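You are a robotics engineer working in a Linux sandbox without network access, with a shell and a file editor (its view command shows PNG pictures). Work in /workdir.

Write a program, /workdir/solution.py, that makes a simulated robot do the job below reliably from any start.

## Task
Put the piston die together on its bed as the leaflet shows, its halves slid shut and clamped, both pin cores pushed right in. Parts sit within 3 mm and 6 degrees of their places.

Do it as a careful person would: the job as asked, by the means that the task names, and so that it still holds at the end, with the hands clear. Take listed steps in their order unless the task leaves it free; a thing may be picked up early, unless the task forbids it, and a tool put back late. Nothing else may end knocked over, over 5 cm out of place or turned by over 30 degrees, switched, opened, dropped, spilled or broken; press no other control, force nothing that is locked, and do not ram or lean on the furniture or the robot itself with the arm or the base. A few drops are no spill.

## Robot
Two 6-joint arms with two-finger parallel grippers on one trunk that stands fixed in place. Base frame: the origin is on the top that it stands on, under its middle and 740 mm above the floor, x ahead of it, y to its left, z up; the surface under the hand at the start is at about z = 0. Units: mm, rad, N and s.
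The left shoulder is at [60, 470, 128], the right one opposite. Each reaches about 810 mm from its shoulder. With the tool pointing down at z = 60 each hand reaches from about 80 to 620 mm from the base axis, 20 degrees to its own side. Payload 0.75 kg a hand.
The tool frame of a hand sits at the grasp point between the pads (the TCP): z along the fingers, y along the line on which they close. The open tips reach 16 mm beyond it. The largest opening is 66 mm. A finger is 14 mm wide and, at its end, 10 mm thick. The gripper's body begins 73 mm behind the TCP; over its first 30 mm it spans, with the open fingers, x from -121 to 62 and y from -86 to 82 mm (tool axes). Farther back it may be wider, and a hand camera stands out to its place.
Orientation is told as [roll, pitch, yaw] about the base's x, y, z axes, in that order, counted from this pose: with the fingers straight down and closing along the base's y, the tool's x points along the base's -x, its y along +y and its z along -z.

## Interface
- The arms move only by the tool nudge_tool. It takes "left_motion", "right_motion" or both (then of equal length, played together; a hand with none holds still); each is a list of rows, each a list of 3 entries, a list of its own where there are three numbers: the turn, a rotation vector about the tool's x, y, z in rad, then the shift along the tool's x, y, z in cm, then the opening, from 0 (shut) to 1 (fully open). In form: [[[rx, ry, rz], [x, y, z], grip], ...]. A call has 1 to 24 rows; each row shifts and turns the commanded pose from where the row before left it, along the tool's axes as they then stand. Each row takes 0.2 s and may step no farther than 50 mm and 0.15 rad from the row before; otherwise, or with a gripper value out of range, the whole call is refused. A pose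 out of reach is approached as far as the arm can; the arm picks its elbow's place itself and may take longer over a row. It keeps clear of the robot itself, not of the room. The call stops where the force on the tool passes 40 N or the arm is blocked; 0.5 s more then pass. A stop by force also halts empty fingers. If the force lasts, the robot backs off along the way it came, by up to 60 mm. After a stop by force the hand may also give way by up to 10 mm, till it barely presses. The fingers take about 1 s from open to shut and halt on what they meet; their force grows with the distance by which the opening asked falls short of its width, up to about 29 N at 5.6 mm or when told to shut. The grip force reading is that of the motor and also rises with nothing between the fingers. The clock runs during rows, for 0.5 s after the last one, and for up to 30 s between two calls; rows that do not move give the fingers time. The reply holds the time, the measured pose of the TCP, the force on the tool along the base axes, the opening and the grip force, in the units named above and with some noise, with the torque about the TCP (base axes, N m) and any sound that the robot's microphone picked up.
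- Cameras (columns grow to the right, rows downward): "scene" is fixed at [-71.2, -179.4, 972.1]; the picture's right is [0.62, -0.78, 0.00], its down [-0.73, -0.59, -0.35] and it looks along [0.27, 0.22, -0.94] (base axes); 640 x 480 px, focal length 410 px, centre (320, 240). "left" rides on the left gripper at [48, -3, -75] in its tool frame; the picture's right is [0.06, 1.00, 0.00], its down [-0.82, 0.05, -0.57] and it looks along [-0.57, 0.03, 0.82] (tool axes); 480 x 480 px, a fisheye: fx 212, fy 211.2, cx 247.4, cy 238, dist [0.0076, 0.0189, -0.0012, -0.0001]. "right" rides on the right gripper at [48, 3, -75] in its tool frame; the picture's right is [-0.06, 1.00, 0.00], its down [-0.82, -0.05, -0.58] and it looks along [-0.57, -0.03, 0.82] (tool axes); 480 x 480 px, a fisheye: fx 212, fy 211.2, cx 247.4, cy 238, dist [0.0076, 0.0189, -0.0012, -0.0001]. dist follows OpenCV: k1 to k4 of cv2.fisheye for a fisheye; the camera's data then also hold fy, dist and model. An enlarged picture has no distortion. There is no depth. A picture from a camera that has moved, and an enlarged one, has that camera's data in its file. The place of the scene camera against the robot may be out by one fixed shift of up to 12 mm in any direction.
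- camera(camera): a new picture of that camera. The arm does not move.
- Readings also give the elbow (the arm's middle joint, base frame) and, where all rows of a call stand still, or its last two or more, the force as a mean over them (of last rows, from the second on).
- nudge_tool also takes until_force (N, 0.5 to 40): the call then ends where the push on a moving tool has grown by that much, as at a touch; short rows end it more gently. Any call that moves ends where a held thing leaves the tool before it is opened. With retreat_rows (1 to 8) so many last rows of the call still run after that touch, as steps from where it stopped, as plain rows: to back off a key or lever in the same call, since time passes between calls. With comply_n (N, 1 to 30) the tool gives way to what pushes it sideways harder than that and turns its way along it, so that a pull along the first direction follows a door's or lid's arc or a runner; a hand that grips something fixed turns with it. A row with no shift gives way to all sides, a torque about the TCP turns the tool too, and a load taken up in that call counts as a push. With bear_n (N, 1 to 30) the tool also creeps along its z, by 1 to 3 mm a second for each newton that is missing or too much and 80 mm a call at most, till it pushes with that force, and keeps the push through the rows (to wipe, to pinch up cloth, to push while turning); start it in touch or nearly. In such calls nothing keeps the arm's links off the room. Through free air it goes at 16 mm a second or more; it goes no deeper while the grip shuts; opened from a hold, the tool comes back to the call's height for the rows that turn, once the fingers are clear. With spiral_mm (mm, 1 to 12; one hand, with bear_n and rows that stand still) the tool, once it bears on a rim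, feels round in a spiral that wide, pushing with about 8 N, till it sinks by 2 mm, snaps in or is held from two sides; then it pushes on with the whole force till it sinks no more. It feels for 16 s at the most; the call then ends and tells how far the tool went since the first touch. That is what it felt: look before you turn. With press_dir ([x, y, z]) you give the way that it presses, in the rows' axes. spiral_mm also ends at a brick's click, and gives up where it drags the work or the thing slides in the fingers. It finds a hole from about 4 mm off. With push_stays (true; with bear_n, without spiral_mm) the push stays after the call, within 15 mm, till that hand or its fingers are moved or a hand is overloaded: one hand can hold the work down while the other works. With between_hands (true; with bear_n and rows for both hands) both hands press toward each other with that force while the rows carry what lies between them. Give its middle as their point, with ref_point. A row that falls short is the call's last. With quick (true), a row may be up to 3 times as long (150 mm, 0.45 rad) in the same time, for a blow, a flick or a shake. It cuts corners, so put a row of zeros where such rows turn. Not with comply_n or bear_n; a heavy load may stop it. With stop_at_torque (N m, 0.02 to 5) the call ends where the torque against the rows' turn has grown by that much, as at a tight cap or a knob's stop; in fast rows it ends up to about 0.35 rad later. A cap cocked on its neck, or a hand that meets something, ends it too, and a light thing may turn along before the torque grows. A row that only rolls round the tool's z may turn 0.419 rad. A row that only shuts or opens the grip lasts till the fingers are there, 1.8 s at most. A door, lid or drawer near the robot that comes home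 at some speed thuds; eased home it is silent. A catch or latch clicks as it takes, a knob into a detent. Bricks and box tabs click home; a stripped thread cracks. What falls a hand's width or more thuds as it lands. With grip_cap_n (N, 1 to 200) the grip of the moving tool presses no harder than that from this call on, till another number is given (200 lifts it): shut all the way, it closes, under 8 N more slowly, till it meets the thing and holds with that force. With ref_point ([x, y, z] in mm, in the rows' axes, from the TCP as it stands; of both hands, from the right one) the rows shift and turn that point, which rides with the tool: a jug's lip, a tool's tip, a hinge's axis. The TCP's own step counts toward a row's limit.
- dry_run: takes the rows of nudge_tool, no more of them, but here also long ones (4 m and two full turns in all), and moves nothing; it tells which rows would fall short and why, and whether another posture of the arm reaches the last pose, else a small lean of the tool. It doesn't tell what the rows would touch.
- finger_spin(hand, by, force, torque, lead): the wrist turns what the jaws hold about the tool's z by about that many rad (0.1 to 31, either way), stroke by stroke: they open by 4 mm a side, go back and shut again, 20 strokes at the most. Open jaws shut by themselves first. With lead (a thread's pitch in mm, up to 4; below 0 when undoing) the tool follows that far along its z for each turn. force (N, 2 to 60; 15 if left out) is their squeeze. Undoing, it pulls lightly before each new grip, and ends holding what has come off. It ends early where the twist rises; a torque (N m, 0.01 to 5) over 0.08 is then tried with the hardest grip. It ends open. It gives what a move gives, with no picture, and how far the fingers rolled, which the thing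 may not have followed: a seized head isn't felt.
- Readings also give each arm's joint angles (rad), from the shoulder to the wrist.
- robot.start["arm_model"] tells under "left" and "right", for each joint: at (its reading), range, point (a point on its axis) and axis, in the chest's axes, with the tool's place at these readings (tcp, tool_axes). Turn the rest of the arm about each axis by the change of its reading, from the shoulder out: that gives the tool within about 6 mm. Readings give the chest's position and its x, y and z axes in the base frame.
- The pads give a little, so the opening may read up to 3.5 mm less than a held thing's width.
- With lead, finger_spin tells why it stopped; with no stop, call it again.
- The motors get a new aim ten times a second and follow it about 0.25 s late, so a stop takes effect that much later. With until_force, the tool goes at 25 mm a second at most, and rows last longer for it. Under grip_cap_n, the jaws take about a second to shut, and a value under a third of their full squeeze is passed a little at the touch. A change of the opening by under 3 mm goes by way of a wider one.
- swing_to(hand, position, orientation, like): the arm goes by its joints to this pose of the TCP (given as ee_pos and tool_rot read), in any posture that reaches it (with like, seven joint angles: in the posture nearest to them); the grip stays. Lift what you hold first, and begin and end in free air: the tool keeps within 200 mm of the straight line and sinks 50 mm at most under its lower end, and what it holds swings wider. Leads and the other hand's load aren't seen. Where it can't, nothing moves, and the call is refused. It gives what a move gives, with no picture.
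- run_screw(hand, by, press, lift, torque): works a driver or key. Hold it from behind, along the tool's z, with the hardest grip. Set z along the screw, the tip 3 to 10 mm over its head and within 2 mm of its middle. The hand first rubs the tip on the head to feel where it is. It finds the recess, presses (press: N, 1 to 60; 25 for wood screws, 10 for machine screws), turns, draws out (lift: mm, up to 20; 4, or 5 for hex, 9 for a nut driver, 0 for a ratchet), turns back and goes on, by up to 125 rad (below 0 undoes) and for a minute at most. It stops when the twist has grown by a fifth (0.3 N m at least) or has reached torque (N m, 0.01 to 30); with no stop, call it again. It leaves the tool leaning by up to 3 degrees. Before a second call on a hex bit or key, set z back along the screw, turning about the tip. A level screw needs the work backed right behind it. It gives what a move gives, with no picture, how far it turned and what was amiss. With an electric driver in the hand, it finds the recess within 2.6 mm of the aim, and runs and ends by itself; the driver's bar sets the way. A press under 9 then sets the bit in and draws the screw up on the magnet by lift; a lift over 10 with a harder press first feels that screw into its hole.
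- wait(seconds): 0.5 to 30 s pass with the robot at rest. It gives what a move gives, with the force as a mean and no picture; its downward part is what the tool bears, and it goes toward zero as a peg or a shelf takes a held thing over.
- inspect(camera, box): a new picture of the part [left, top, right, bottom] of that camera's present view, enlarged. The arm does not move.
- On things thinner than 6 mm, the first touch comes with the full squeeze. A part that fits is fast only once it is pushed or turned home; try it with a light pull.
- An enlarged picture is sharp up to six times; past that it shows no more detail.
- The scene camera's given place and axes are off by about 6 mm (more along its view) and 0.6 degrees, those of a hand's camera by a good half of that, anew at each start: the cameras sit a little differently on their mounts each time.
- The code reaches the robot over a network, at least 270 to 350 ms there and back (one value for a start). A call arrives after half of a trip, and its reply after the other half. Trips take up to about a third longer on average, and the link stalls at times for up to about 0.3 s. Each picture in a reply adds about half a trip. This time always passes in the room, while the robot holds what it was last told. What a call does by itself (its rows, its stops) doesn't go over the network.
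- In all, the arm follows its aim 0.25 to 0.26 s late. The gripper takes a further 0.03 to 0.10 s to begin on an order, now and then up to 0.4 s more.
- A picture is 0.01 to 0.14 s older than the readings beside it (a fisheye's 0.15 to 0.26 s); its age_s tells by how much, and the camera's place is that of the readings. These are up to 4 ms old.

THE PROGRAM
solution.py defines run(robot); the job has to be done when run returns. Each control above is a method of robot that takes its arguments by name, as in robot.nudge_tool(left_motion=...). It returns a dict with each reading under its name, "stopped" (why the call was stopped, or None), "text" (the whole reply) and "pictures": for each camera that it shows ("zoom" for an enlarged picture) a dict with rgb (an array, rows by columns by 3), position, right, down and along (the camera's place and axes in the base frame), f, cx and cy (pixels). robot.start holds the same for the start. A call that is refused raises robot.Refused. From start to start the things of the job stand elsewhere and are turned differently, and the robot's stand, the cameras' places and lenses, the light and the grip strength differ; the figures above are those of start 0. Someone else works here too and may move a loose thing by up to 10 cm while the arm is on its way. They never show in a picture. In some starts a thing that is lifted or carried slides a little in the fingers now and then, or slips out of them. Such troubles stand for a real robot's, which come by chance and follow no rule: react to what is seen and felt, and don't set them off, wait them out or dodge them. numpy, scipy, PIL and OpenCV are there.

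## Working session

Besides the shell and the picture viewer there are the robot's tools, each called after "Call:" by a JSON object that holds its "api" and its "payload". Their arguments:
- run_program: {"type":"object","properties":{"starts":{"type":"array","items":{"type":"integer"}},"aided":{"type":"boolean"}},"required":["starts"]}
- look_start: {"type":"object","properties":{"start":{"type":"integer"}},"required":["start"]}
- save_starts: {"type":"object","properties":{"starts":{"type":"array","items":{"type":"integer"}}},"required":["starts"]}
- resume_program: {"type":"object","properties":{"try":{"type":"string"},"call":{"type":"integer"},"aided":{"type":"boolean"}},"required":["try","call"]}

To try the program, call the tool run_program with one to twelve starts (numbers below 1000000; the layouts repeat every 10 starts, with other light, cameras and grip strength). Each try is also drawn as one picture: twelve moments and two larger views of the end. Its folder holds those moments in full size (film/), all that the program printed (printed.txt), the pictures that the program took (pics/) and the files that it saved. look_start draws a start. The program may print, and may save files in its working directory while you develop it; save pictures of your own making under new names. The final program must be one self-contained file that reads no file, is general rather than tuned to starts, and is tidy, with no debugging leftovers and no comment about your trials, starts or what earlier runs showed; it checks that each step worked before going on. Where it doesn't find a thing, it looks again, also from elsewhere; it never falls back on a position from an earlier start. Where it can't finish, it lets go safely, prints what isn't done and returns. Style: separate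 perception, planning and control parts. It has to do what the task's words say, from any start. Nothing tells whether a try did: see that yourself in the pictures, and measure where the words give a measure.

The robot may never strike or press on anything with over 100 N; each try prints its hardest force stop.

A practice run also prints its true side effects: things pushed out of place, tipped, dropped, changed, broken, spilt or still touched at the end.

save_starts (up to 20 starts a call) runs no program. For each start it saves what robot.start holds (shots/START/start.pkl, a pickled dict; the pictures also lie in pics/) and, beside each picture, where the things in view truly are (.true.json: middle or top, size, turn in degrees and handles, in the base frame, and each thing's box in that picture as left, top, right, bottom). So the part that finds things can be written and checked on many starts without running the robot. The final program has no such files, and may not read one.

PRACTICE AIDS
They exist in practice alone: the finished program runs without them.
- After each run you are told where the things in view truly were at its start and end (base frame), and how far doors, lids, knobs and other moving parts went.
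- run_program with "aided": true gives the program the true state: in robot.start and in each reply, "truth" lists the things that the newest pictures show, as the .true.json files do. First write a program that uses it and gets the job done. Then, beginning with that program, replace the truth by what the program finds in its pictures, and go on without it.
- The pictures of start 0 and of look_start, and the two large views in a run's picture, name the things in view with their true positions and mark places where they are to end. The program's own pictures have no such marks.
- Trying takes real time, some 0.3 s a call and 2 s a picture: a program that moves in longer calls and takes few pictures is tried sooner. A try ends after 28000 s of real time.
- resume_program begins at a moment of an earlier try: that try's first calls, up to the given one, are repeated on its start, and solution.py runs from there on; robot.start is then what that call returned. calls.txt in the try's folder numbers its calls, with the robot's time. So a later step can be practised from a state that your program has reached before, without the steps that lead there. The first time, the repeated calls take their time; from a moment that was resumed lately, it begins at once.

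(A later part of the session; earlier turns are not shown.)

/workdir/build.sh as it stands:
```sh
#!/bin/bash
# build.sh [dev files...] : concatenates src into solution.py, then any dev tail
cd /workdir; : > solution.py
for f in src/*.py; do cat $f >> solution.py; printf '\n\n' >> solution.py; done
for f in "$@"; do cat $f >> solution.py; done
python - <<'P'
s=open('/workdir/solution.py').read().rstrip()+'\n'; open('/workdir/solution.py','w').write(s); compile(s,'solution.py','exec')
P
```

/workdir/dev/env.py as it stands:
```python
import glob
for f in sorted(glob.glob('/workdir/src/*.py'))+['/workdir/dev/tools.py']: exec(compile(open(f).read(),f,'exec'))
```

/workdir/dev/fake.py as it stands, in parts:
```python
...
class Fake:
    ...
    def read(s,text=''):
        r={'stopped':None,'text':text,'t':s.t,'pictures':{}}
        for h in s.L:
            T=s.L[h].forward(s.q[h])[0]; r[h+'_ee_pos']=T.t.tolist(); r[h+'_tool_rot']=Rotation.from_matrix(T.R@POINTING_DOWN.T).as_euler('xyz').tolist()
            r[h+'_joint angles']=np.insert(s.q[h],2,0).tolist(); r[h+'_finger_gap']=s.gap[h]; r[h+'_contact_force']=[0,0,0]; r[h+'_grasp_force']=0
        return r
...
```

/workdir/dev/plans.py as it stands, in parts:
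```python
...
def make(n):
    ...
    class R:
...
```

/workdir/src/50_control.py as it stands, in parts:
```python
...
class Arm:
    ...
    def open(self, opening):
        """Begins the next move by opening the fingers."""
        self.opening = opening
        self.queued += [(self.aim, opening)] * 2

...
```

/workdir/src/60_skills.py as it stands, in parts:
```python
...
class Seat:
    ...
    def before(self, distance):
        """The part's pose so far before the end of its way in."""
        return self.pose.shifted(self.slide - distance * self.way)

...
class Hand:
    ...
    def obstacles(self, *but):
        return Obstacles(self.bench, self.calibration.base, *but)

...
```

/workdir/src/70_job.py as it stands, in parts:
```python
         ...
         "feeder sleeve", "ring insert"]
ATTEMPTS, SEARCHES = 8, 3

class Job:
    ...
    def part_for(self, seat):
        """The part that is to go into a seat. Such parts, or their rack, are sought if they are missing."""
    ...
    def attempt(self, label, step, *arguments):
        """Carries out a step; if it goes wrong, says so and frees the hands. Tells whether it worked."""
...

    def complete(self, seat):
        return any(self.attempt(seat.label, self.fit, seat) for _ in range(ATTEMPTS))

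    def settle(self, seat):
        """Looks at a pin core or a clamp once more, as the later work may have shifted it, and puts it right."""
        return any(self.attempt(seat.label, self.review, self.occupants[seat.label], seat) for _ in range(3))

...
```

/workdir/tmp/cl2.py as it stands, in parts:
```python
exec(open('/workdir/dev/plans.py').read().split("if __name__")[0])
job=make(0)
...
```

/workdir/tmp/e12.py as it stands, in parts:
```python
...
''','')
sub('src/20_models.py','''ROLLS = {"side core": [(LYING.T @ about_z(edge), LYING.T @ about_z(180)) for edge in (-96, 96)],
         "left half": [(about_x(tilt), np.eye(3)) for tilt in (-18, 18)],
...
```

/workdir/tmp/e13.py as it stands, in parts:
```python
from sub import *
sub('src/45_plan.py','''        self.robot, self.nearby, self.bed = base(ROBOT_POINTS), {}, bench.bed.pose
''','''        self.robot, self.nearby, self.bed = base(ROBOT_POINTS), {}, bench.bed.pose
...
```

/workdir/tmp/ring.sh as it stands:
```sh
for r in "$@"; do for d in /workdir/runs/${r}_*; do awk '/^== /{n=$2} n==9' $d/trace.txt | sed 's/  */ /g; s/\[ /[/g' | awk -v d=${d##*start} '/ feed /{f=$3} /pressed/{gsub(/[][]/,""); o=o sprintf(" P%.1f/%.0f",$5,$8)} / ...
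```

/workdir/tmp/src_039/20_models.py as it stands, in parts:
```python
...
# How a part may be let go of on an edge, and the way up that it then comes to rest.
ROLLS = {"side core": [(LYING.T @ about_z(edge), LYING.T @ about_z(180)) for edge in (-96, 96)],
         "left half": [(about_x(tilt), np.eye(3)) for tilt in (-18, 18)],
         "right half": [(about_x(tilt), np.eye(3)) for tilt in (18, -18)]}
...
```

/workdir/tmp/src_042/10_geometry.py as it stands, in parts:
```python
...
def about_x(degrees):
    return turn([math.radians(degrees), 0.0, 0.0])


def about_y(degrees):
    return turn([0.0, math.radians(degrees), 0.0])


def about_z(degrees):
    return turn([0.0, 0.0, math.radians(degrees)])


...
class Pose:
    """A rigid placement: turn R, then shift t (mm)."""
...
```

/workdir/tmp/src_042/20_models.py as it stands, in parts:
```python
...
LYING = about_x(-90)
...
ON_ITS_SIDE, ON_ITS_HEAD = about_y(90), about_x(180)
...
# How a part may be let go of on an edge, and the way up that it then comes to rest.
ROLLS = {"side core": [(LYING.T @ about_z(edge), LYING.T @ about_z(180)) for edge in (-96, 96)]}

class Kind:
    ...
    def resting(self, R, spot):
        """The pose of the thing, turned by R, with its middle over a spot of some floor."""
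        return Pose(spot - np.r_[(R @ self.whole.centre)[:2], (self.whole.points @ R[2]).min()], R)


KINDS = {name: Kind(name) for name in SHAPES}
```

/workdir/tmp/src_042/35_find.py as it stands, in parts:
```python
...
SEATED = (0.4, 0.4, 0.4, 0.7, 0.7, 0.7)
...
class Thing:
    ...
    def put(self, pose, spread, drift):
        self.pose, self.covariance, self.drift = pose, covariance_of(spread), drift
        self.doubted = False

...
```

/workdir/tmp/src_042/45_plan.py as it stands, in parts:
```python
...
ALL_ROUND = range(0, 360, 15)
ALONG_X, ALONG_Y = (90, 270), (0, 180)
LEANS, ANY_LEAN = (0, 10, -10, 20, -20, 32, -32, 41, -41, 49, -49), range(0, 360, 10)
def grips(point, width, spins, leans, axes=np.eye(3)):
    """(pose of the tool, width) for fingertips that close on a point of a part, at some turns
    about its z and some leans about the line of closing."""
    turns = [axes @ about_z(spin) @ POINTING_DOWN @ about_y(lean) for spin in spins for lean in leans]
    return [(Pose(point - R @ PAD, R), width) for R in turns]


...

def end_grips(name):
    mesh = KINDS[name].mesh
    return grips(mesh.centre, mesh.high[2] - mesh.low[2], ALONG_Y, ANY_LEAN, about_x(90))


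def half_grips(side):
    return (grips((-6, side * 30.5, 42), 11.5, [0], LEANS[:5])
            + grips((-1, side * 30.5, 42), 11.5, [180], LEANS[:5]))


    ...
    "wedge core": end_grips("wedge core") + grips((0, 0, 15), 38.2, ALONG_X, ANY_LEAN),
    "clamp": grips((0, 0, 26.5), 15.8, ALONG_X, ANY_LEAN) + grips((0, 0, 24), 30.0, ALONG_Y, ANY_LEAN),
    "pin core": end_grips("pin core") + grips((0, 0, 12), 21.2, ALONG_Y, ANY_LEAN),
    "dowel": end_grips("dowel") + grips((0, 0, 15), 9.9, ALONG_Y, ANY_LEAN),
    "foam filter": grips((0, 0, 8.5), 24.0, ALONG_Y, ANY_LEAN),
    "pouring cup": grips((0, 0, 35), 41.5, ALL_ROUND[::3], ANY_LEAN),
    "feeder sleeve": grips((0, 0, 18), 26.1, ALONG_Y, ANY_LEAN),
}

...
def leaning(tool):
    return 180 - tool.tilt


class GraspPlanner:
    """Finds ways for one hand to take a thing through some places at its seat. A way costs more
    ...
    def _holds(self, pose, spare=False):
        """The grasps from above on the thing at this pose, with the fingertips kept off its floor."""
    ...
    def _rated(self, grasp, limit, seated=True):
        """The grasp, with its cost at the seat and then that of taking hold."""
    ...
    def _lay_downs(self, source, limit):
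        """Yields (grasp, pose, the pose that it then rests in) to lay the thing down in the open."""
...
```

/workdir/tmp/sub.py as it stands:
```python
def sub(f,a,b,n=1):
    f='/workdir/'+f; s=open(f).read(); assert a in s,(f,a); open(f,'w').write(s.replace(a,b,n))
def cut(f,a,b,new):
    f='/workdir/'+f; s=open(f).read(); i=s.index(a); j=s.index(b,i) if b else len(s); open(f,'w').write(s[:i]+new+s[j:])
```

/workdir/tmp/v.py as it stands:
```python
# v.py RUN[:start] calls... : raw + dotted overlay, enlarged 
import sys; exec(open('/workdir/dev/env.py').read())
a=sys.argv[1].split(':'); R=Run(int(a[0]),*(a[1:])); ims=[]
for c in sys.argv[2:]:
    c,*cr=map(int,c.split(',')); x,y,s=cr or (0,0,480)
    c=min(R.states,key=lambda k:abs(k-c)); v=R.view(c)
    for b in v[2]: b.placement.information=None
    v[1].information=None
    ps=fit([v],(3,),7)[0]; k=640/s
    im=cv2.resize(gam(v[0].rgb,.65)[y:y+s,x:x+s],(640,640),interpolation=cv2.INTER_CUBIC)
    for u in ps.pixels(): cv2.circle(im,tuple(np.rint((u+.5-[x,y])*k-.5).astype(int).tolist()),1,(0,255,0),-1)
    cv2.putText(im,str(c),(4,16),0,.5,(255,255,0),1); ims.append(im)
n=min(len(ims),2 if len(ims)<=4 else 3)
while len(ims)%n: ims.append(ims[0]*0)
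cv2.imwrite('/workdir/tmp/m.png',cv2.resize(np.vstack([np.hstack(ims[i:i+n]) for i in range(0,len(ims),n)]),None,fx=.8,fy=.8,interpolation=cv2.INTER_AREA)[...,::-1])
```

```bash
cd /workdir/tmp; cat > ed4.py <<'EOF'
from sub import *
cut('src/45_plan.py','def end_grips(name):','def half_grips','''def end_grips(name, aside=0.0):
    mesh = KINDS[name].mesh
    return grips(mesh.centre + [0, aside, 0], mesh.high[2] - mesh.low[2], ALONG_Y, ANY_LEAN, about_x(90))


''')
sub('src/45_plan.py','''    "clamp": grips((0, 0, 26.5), 15.8, ALONG_X, ANY_LEAN) + grips((0, 0, 24), 30.0, ALONG_Y, ANY_LEAN),
''','''    "clamp": (grips((0, 0, 26.5), 15.8, ALONG_X, ANY_LEAN) + grips((0, 0, 24), 30.0, ALONG_Y, ANY_LEAN)
              + end_grips("clamp", 12) + end_grips("clamp", -12)),
''')
sub('src/45_plan.py','''    "foam filter": grips((0, 0, 8.5), 24.0, ALONG_Y, ANY_LEAN),
    "pouring cup": grips((0, 0, 35), 41.5, ALL_ROUND[::3], ANY_LEAN),
    "feeder sleeve": grips((0, 0, 18), 26.1, ALONG_Y, ANY_LEAN),
''','''    "foam filter": end_grips("foam filter") + grips((0, 0, 8.5), 24.0, ALONG_Y, ANY_LEAN),
    "pouring cup": (grips((0, 0, 35), 41.5, ALL_ROUND[::3], ANY_LEAN)
                    + grips((0, 0, 9), 32.2, ALL_ROUND[::3], ANY_LEAN)),
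    "feeder sleeve": end_grips("feeder sleeve") + grips((0, 0, 18), 26.1, ALONG_Y, ANY_LEAN),
''')
EOF
python ed4.py; cd ..; cat dev/plans.py; export OMP_NUM_THREADS=1; (timeout 280 python -u dev/fallplans.py 3 2 14 > tmp/a.txt 2>&1 &) ; timeout 280 python -u dev/fallplans.py 8 3 5 > tmp/b.txt 2>&1; cat tmp/a.txt tmp/b.txt
```

```text
"""plans.py layouts...: plans every grasp from the true poses."""
exec(open('/workdir/dev/env.py').read()); exec(open('/workdir/dev/truth.py').read()); exec(open('/workdir/dev/fake.py').read())
import time
def make(n):
    S=pickle.load(open(f'/workdir/shots/{n}/start.pkl','rb'))
    class R:
        start=S
        class Refused(Exception): pass
        def swing_to(s,**k): return S
    Eye.measure_fingers=lambda s,p:None; Arm.can_follow=lambda s,p:True; Hand.park=lambda s:None
    job=Job(R()); T=true_poses(n); job.bench.bed.pose=T[0][1]
    for nm,p in T[1:]: job.bench.add(nm).put(p,SEATED,SEATED)
    job.bench.leaflet=placed(*LEAF[n%10][:2],0,LEAF[n%10][2]); return job
if __name__=='__main__':
  for n in map(int,sys.argv[1:]):
    job=make(n); out=[]; t0=time.time()
    for seat in job.seats:
        try: t=job.part_for(seat); h,g,_=job.choose(t,seat); out.append(f'{h.arm.hand[0]}{g.cost:.0f}/{180-(t.pose@g.pose).tilt:.0f}')
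        except Trouble as e: out.append('NONE:'+seat.label); t=[t for t in job.named(seat.name) if not t.fitted][0]
        t.put(seat.pose,SEATED,SEATED); t.fitted=True
    print(n,' '.join(out),f'{time.time()-t0:.0f}s',flush=True)
Traceback (most recent call last):
  File "/workdir/dev/fallplans.py", line 5, in <module>
    t=job.part_for(seat); home=t.pose
  File "/workdir/src/70_job.py", line 139, in part_for
    self.seek(thing, seat)
    ~~~~~~~~~^^^^^^^^^^^^^
  File "/workdir/src/70_job.py", line 122, in seek
    for hand in itertools.chain(hands, *(self.overlook(point, 1) for point in points)):
                ~~~~~~~~~~~~~~~^^^^^^^^^^^^^^^^^^^^^^^^^^^^^^^^^^^^^^^^^^^^^^^^^^^^^^^
  File "/workdir/src/70_job.py", line 98, in overlook
    hand.travel(pose, FULL_GAP)
    ~~~~~~~~~~~^^^^^^^^^^^^^^^^
  File "/workdir/src/60_skills.py", line 109, in travel
    if self.follow(poses + [pose], opening=opening):
       ~~~~~~~~~~~^^^^^^^^^^^^^^^^^^^^^^^^^^^^^^^^^
  File "/workdir/src/60_skills.py", line 94, in follow
    through = arm.follow(poses, **options)
  File "/workdir/src/50_control.py", line 138, in follow
    through = self._send(aims + [aim] * self.SETTLING_ROWS)
  File "/workdir/src/50_control.py", line 94, in _send
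    reply = self.robot.nudge_tool(**{self.hand + "_motion": rows[first:first + 24]}, **options)
            ^^^^^^^^^^^^^^^^^^^^^
AttributeError: 'R' object has no attribute 'nudge_tool'
Traceback (most recent call last):
  File "/workdir/dev/fallplans.py", line 5, in <module>
    t=job.part_for(seat); home=t.pose
  File "/workdir/src/70_job.py", line 139, in part_for
    self.seek(thing, seat)
    ~~~~~~~~~^^^^^^^^^^^^^
  File "/workdir/src/70_job.py", line 122, in seek
    for hand in itertools.chain(hands, *(self.overlook(point, 1) for point in points)):
                ~~~~~~~~~~~~~~~^^^^^^^^^^^^^^^^^^^^^^^^^^^^^^^^^^^^^^^^^^^^^^^^^^^^^^^
  File "/workdir/src/70_job.py", line 98, in overlook
    hand.travel(pose, FULL_GAP)
    ~~~~~~~~~~~^^^^^^^^^^^^^^^^
  File "/workdir/src/60_skills.py", line 109, in travel
    if self.follow(poses + [pose], opening=opening):
       ~~~~~~~~~~~^^^^^^^^^^^^^^^^^^^^^^^^^^^^^^^^^
  File "/workdir/src/60_skills.py", line 94, in follow
    through = arm.follow(poses, **options)
  File "/workdir/src/50_control.py", line 138, in follow
    through = self._send(aims + [aim] * self.SETTLING_ROWS)
  File "/workdir/src/50_control.py", line 94, in _send
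    reply = self.robot.nudge_tool(**{self.hand + "_motion": rows[first:first + 24]}, **options)
            ^^^^^^^^^^^^^^^^^^^^^
AttributeError: 'R' object has no attribute 'nudge_tool'
```

```bash
cd /workdir; sed -i 's/job=Job(R()); T=true_poses(n); job.bench.bed.pose=T\[0\]\[1\]/job=Job(R()); del job.bench.things[1:]; T=true_poses(n); job.bench.bed.pose=T[0][1]/' dev/plans.py; export OMP_NUM_THREADS=1; (timeout 200 python -u dev/fallplans.py 3 2 14 > tmp/a.txt 2>&1 &) ; timeout 200 python -u dev/fallplans.py 8 3 5 > tmp/b.txt 2>&1; cat tmp/a.txt tmp/b.txt
```

```text
14 pouring cup 0 r13 r18 10s
5 far clamp 0 l2/90>l16b l2/90>l16b l1/90>l16 35s
5 far clamp 1 l8/90>l16b l17b l18b 9s
5 far clamp 2 l7/180>l7/90>l16 l2/180>l7/90>l16 l9/90>l18 90s
```

```bash
cd /workdir; export OMP_NUM_THREADS=1; cat > tmp/cup.py <<'EOF'
import sys; __name__='x'; exec(open('/workdir/dev/plans.py').read())
job=make(3)
for seat in job.seats[:14]:
    t=job.part_for(seat); t.put(seat.pose,SEATED,SEATED); t.fitted=True
seat=job.seats[14]; t=job.part_for(seat); t.pose=t.kind.resting(ON_ITS_HEAD,np.array([260.,-150,0]))
places=[seat.before(0),seat.pose,seat.before(seat.entry+12)]
P=[GraspPlanner(h.calibration,h.obstacles(t),t,places) for h in job.hands]; p=P[0]
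t0=time.time(); G=[p._rated(g,30,False) for g in p._holds(t.pose,True)]; print(len(G),time.time()-t0)
for g in sorted(G,key=lambda g:g.cost):
    T=g.source@g.pose
    if leaning(T)>35 and g.cost<44: print(f'{g.width} lean {leaning(T):.0f} cost {g.cost:.1f} x-up {T.R[2,0]:.2f} lean lying {leaning(Pose(R=about_y(81.8))@g.pose):.0f} at90 {leaning(Pose(R=about_y(90))@g.pose):.0f}')
t0=time.time()
for k,(g,pose,rest) in enumerate(p._lay_downs(t.pose,30)):
    if pose.tilt<170: print(k,g.cost,pose.t,pose.tilt)
print(k,time.time()-t0)
EOF
timeout 250 python -u tmp/cup.py | head -60
```

```text
176 10.346030473709106
32.2 lean 40 cost 6.5 x-up 0.64 lean lying 58 at90 50
32.2 lean 40 cost 6.5 x-up -0.64 lean lying 124 at90 117
32.2 lean 40 cost 6.5 x-up -0.64 lean lying 96 at90 90
32.2 lean 40 cost 6.5 x-up -0.64 lean lying 70 at90 63
32.2 lean 40 cost 6.5 x-up 0.64 lean lying 138 at90 130
32.2 lean 40 cost 6.5 x-up 0.64 lean lying 124 at90 117
32.2 lean 40 cost 6.5 x-up 0.64 lean lying 96 at90 90
32.2 lean 40 cost 6.5 x-up 0.64 lean lying 70 at90 63
32.2 lean 40 cost 6.5 x-up -0.64 lean lying 138 at90 130
32.2 lean 40 cost 6.5 x-up -0.64 lean lying 58 at90 50
32.2 lean 40 cost 6.5 x-up -0.64 lean lying 70 at90 63
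32.2 lean 40 cost 6.9 x-up 0.64 lean lying 70 at90 63
32.2 lean 40 cost 7.4 x-up -0.64 lean lying 96 at90 90
41.5 lean 40 cost 7.5 x-up -0.64 lean lying 96 at90 90
41.5 lean 40 cost 7.5 x-up -0.64 lean lying 70 at90 63
41.5 lean 40 cost 7.5 x-up -0.64 lean lying 124 at90 117
41.5 lean 40 cost 7.5 x-up -0.64 lean lying 70 at90 63
41.5 lean 40 cost 7.5 x-up -0.64 lean lying 138 at90 130
41.5 lean 40 cost 7.5 x-up -0.64 lean lying 58 at90 50
32.2 lean 50 cost 7.7 x-up 0.77 lean lying 129 at90 123
32.2 lean 50 cost 7.7 x-up -0.77 lean lying 129 at90 123
32.2 lean 50 cost 7.7 x-up -0.77 lean lying 95 at90 90
32.2 lean 50 cost 7.7 x-up -0.77 lean lying 64 at90 57
32.2 lean 50 cost 7.7 x-up -0.77 lean lying 48 at90 40
32.2 lean 50 cost 7.7 x-up -0.77 lean lying 64 at90 57
32.2 lean 50 cost 7.8 x-up 0.77 lean lying 148 at90 140
32.2 lean 50 cost 7.8 x-up -0.77 lean lying 148 at90 140
41.5 lean 40 cost 8.4 x-up -0.64 lean lying 96 at90 90
32.2 lean 40 cost 8.5 x-up 0.64 lean lying 124 at90 117
41.5 lean 50 cost 8.7 x-up -0.77 lean lying 95 at90 90
41.5 lean 50 cost 8.8 x-up -0.77 lean lying 148 at90 140
41.5 lean 50 cost 8.8 x-up -0.77 lean lying 129 at90 123
41.5 lean 50 cost 8.8 x-up -0.77 lean lying 48 at90 40
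41.5 lean 50 cost 8.8 x-up -0.77 lean lying 64 at90 57
41.5 lean 50 cost 9.6 x-up -0.77 lean lying 64 at90 57
41.5 lean 40 cost 9.8 x-up 0.64 lean lying 58 at90 50
41.5 lean 40 cost 9.8 x-up 0.64 lean lying 138 at90 130
41.5 lean 40 cost 9.8 x-up 0.64 lean lying 124 at90 117
41.5 lean 40 cost 9.8 x-up 0.64 lean lying 70 at90 63
41.5 lean 40 cost 9.8 x-up 0.64 lean lying 96 at90 90
32.2 lean 50 cost 10.5 x-up -0.77 lean lying 95 at90 90
32.2 lean 50 cost 10.6 x-up 0.77 lean lying 64 at90 57
41.5 lean 40 cost 11.0 x-up 0.64 lean lying 124 at90 117
32.2 lean 50 cost 37.1 x-up 0.77 lean lying 48 at90 40
32.2 lean 50 cost 41.3 x-up 0.77 lean lying 95 at90 90
59 18.05759906768799
```

```bash
cd /workdir/tmp; cat > ed5.py <<'EOF'
from sub import *
sub('src/20_models.py','''ROLLS = {"side core": [(LYING.T @ about_z(edge), LYING.T @ about_z(180)) for edge in (-96, 96)]}''',
'''ROLLS = {"side core": [(LYING.T @ about_z(edge), LYING.T @ about_z(180)) for edge in (-96, 96)],
         "pouring cup": [(ON_ITS_SIDE, about_y(81.8))]}''')
cut('src/70_job.py','    def complete(self, seat):','    def settle','''    def complete(self, seat):
        """Tries to fill a seat while the attempts and the time for planning them last."""
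        end = time.process_time() + PATIENCE
        return any(self.attempt(seat.label, self.fit, seat) for _ in range(ATTEMPTS) if time.process_time() < end)

''')
sub('src/70_job.py','ATTEMPTS, SEARCHES = 8, 3','ATTEMPTS, SEARCHES, PATIENCE = 8, 3, 420.0')
EOF
python ed5.py; cd ..; cat src/00_head.py; export OMP_NUM_THREADS=1; (timeout 200 python -u dev/fallplans.py 3 2 14 > tmp/a.txt 2>&1 &) ; for r in 031 034 041 043; do for d in runs/${r}_*; do echo -n "${d##*start}: "; grep -hv '^ \|^==\|^drops\|^end\|^The die' $d/trace.txt | cut -c1-70 | uniq -c | sed 's/  */ /g' | head -4 | tr '\n' ';'; echo; done; done | grep -v ': $'; for d in runs/036_*; do echo -n "${d##*start}: "; head -4 $d/printed.txt | grep -v "^The die" | cut -c1-70| tr '\n' ';'; echo; done | grep -v ': $'; sleep 60; cat tmp/a.txt
```

```text
"""Puts the piston die together on its bed, in the leaflet's order.

Models      the shapes of the parts and of the gripper, and the arms' linkage
Perception  finds things by their colours, and fits the models to the edges in the hands' pictures
Planning    chooses a hand, a grasp and a route with room for the gripper
Control     leads the soft arms, picks parts up and feeds them in under the camera's eye
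The job     takes the steps in order, checks each one, and starts it anew if it went wrong
"""
50:  1 foam grip {'foam filter': 200}; 1 survey: [] [202.21 47.36 0. ] 1.785748683921359;
51:  1 foam grip {'foam filter': 200}; 1 survey: [] [203.38 -0.32 0. ] 2.5825367552975416;
52:  1 foam grip {'foam filter': 200}; 1 survey: [] [208.36 57.94 -0. ] 0.7618036779048436; 1 ring insert: the fingers missed the ring insert;
53:  1 foam grip {'foam filter': 20}; 1 survey: [] [215.25 38.98 -0. ] 0.6955376532927199; 1 left side core: the side core slipped out of the fingers; 1 left pin core: the pin core slipped out of the fingers;
54:  1 foam grip {'foam filter': 20}; 1 survey: [] [211.16 37.37 -0. ] 1.5416660841856056;
55:  1 foam grip {'foam filter': 20}; 1 survey: [] [219.88 0.07 0. ] -2.8366046674336354; 1 right half: the right half isn't where it was;
56:  1 foam grip {'foam filter': 20}; 1 survey: [] [216.95 47.06 -0. ] -0.09665173990080231;
57:  1 foam grip {'foam filter': 20}; 1 survey: [] [201.77 -51.65 0. ] 1.7233050034942736;
58:  1 foam grip {'foam filter': 20}; 1 survey: [] [211.03 -49.27 0. ] 2.246506385850222; 1 left dowel: the dowel isn't where it was;
59:  1 foam grip {'foam filter': 20}; 1 survey: [] [204.32 -4.09 0. ] 2.362646168782408;
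60:  1 foam grip {'foam filter': 200}; 1 survey: [] [209.89 44.09 -0. ] 2.420562741257944; 1 left half: the left half slipped out of the fingers; 1 right dowel: the dowel isn't where it was;
67:  1 foam grip {'foam filter': 200}; 1 survey: [] [206. -54.65 0. ] 1.4942865462519987;
80:  1 right pin core: the pin core slipped out of the fingers;
83:  1 crown die: the crown die slipped out of the fingers;
86:  1 ring insert: the ring insert isn't where it was; 7 ring insert: the ring insert isn't to be seen; 1 Not done: ring insert, left dowel, right dowel, foam filter, crown die;
89:  1 right half: the right half isn't where it was; 1 left dowel: the dowel isn't where it was;
91:  1 pouring cup: the pouring cup isn't where it was;
144:  1 ring insert: the ring insert slipped out of the fingers;
147:  1 near clamp: the clamp slipped out of the fingers;
151:  1 right pin core: the pin core slipped out of the fingers; 1 ring insert: the ring insert isn't where it was;
152:  1 wedge core: the wedge core slipped out of the fingers;
153:  1 left pin core: something keeps the fingers from the pin core;
98:  1 foam filter: the foam filter isn't where it was;
164:  1 pouring cup: the pouring cup slipped out of the fingers; 2 pouring cup: something keeps the fingers from the pouring cup;
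165:  1 right half: the right half isn't where it was;
166:  3 looking round: the bed isn't to be seen; 1 Not done: right side core, left side core, wedge core, left half, righ;
168:  1 far clamp: the clamp slipped out of the fingers; 1 near clamp: the clamp slipped out of the fingers; 1 near clamp: something keeps the fingers from the clamp; 6 near clamp: no grasp reaches the clamp;
173:  1 left pin core: something keeps the fingers from the pin core; 1 pouring cup: the pouring cup slipped out of the fingers; 7 pouring cup: the pouring cup can't be brought into the right grasp; 1 Not done: pouring cup, feeder sleeve;
174:  1 left half: the left half slipped out of the fingers; 1 right pin core: the pin core slipped out of the fingers;
140: left side core: the side core slipped out of the fingers;
141: right side core: the side core slipped out of the fingers;right half: the right half isn't where it was;right pin core: the pin core slipped out of the fingers;right pin core: the pin core isn't to be seen;
142: left dowel: the dowel isn't where it was;
93: left pin core: the pin core doesn't go in;left pin core: something keeps the fingers from the pin core;left pin core: the pin core doesn't go in;
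96: ring insert: the ring insert slipped out of the fingers;
97: left half: the left half slipped out of the fingers;
98: left side core: the side core slipped out of the fingers;right pin core: no grasp reaches the pin core;right pin core: no grasp reaches the pin core;right pin core: no grasp reaches the pin core;
14 pouring cup 0 r13 r18 10s
14 pouring cup 1 r12/90>r14 r8/82>r13 44s
```

```bash
cd /workdir; sed -n 1,16p src/10_geometry.py; bash tmp/ring.sh 043; tmp/q.sh 043 173 7 7; tmp/q.sh 041 153 7 7; grep -h -A3 "pressed" runs/043_*/trace.txt | grep -c pressed; for d in runs/043_*; do awk '/^== /{n=$2} n==16' $d/trace.txt | grep "done\|shifted" | sed 's/  */ /g; s/\[[0-9]*\] //' | tr '\n' ';'; echo; done
```

```text
import contextlib
import copy
import functools
import itertools
import math

import cv2
import numpy as np
from scipy.spatial.distance import cdist
from scipy.spatial.transform import Rotation


# =============================================================================================
# Geometry
# =============================================================================================

157 6.0 P0.1/3 J0.87 D1.1 | 164 5.6 P-7.0/17 P-6.8/25 P-3.2/11 P-2.3/16 J0.73 D1.6 | 165 4.8 P1.0/15 J0.88 D1.4 | 167 7.2 P0.5/11 J0.87 D1.0 | 169 6.9 P0.2/13 J0.79 D-0.6 | 170 6.5 P0.8/8 J0.93 D1.7 | 171 6.9 P0.2/11 J0.82 D0.1 | 172 6.5 P0.4/14 J0.89 D1.4 | 173 7.0 P0.1/15 J0.91 D1.4 | 174 7.7 P0.4/7 J0.57 D4.6 P0.7/10 J0.89 D1.1 | 
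== 7 left pin core at call 204 t=444 wall=633 cpu=68
 [205] grasp left 9.17 21.20 0.07 0.00 left pin core
 [210] !! None None left hand out of reach, approached as far as the arm can: row 3 (row 3: the arm would meet the robot's body; s
left pin core: something keeps the fingers from the pin core
 [214] found pin core [169.09 327.59 15.88] 89.89 89.32
 [215] grasp left 19.12 21.20 0.11 0.00 left pin core
 [230] fed 23.98 [ 1.12 -0.01 -2.5 ]
 [246] done [-0.06 -0.35 -0.02] 1.07
== 7 left pin core at call 175 t=381 wall=561 cpu=65
 [176] grasp left 8.48 21.20 1.03 15.00 left pin core
 [181] !! None None left hand out of reach, approached as far as the arm can: row 3 (row 3: the arm would meet the robot's body; s
left pin core: something keeps the fingers from the pin core
 [185] found pin core [176.33 333.59 15.78] 89.76 89.20
 [186] grasp left 18.29 21.20 0.24 15.00 left pin core
 [214] done [0.22 0.22 0.05] 2.32
18
 done [ 0.11 -0.82 -0.02] 0.32; done [ 0.19 0.73 -0.02] 0.35; done [0.63 0.07 0.58] 0.45; done [-0.45 -0.04 0.62] 0.47;
 done [ 0.09 -1.52 -0.02] 0.37; done [ 0.3 -2.06 0.05] 0.39; done [ 0.09 1.42 -0.01] 0.66; done [0.28 1.92 0.04] 0.38; done [0.49 0.08 0.56] 0.34; done [0.53 0.08 0.38] 0.28;
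 done [ 0.15 -1.02 -0.02] 0.65; done [ 0.11 0.82 -0.01] 0.86; done [-0.61 -0.18 1.19] 0.11; done [ 0.16 -0.24 0.1 ] 0.61;

 done [-0.07 -0.98 -0.02] 0.06; done [-0.08 1.1 -0.02] 0.19; done [0.59 0.02 0.89] 0.68; done [-0.61 0.21 1.11] 1.88;

 done [ 0.01 -1.13 -0.03] 0.50; done [ 0.07 0.93 -0.01] 0.33; done [ 0.07 -0.19 0.97] 0.69; done [ 0.11 -0.02 0.27] 0.53;
 done [-0.12 -0.7 -0.02] 0.38; done [ 0.04 0.64 -0.01] 0.78; done [ 0.38 -0.1 0.71] 0.99; done [-1.52 0.05 1.12] 2.04;
 done [ 0.01 -1.07 -0.02] 0.27; done [-0.13 1.02 -0.02] 0.36; done [ 0.52 -0.08 0.69] 0.66; done [-0.63 -0.06 0.38] 0.58;
 done [ 0.74 -0.88 -0.02] 1.53; done [ 0.04 0.75 -0. ] 0.79; done [-0.02 0.28 0.74] 0.50; done [ 0.8 -0.41 0.28] 0.37;

 done [-0.23 -1.43 -0.02] 0.40; done [-0.3 -1.62 0.06] 0.93; done [-0.06 1.19 -0.02] 0.39; done [ 0.52 -0.01 0.63] 0.10; done [-0.42 -0.54 0.03] 0.56;
```

```bash
cd /workdir; export OMP_NUM_THREADS=1; sed -i 's/^import math$/import math\nimport time/' src/10_geometry.py; awk '/^== /{n=$2} n==9' runs/043_start164/trace.txt | sed 's/  */ /g' | cut -c1-160; C=$(awk '/^== /{n=$2} n==9' runs/043_start164/trace.txt | grep "pressed\|done" | sed 's/^ *\[\([0-9]*\)\].*/\1/' | tr '\n' ' '); set -- $C; python tmp/v.py 043:164 $(($1-5)) $(($1-1)) $(($3-1)) $5
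```

```text
== 9 ring insert at call 247 t=552 wall=815 cpu=80
 [254] glimpsed ring insert [ 42.92 330.57 -0.02] 0.01 -0.87
 [254] found ring insert [ 42.92 330.57 -0.02] 0.01 -0.87
 [255] grasp left 14.14 51.80 0.01 0.00 ring insert
 [260] at grasp [-1.16 -0.6 -0.33]
 [262] look failed
 [262] held True [-0.16 0.34 0.06] [ 0.45 0.99 -2.3 ] 50.7
 [266] held True slip [-1.54 -0.33 -0.04] [-0.59 -8.99 0.1 ] 50.7
 [268] held True [-0.95 0.12 1.13] [-0.08 -0.04 -0.21] 50.7
 [268] line 4.28 [0.11 0.26 0. ] 0.25
 [269] feed 9.37 [ 0.7 -0.74 0. ] [ 1.6 -5. -0.1]
 [270] feed 9.05 [ 0.7 -0.65 0. ] [ 0.4 -2.8 1.7]
 [271] feed 5.56 [-0.17 -0.52 0. ] [-0.7 3.7 5.3]
 [276] pressed [-0.49 1.38 -6.98] [ 0.5 1.6 17.4]
 [277] pressed [-0.72 1.42 -6.82] [-1.3 5.2 24.8]
 [283] pressed [ 0.43 1.08 -3.22] [-0.7 -0.6 11.1]
 [284] pressed [ 0.04 1.6 -2.27] [-1. 0.3 16.1]
 judge [0.73 0.44]
 [287] done [-1.1 1.13 1.56] 4.20
```

View /workdir/tmp/m.png

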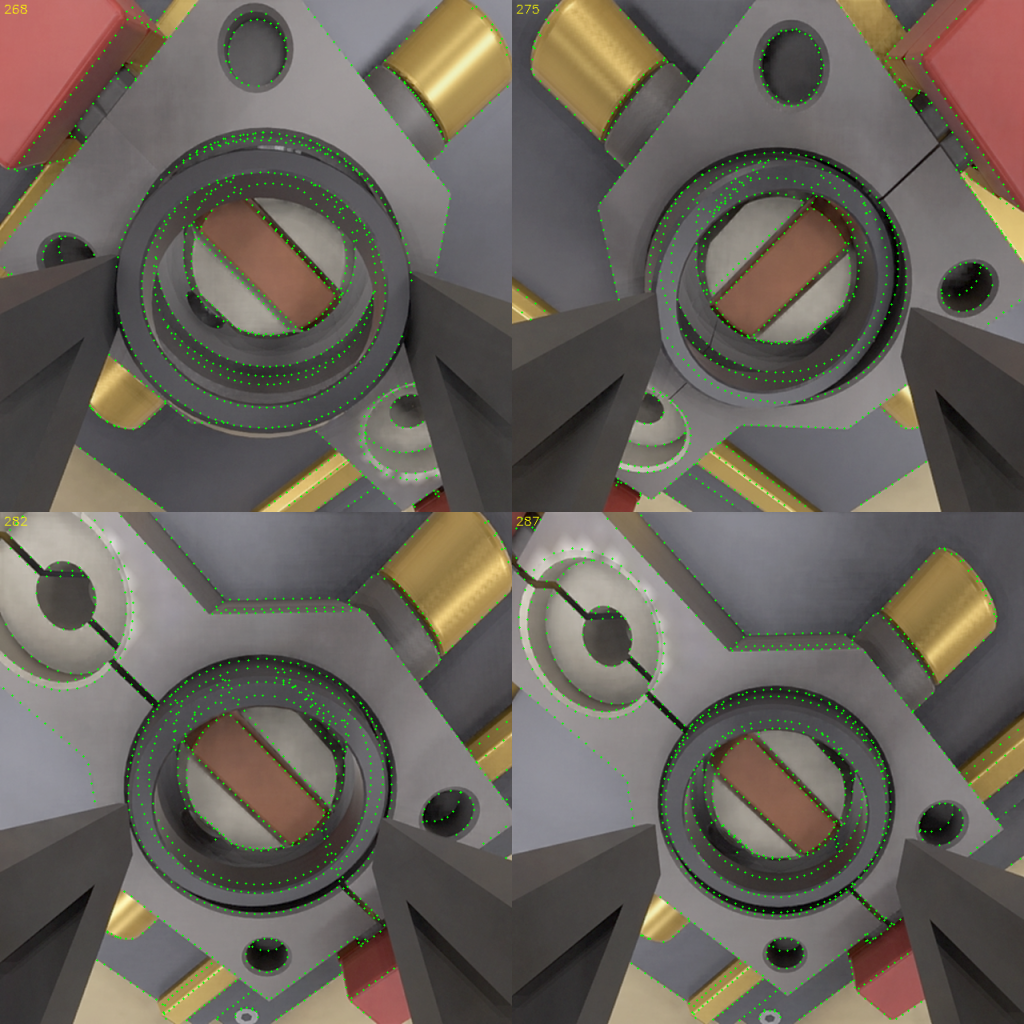

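```bash
cd /workdir; export OMP_NUM_THREADS=1; ./build.sh dev/log.py dev/trace.py; timeout 300 python -u dev/smoke.py 6 14 15 2>&1 | tail -n 8; timeout 200 python dev/resurvey.py 43:166 2>&1 | tail -n 5
```

```text
  [31] line 6.41 [ 0.45 -0.16  0.  ] 0.75
  [32] feed 3.53 [-0.11  0.02  0.  ] [0 0 0]
  [33] feed -3.88 [-0.26 -0.77  0.  ] [0 0 0]
FAKE seated from [-0.03 -0.84 -3.77]
    judge [0.91 0.96]
  [35] done [-0.01 -0.09 -0.29] 0.34
True
sim 72.85000000000032 real 68.86492919921875
s/043_start166 missing [] worst (np.float64(2.3), 'wedge core') bed [212.98  51.05   0.  ] 0.4 leaf (array([368., 152.,   0.]), -12.499999999999998) 48s
```

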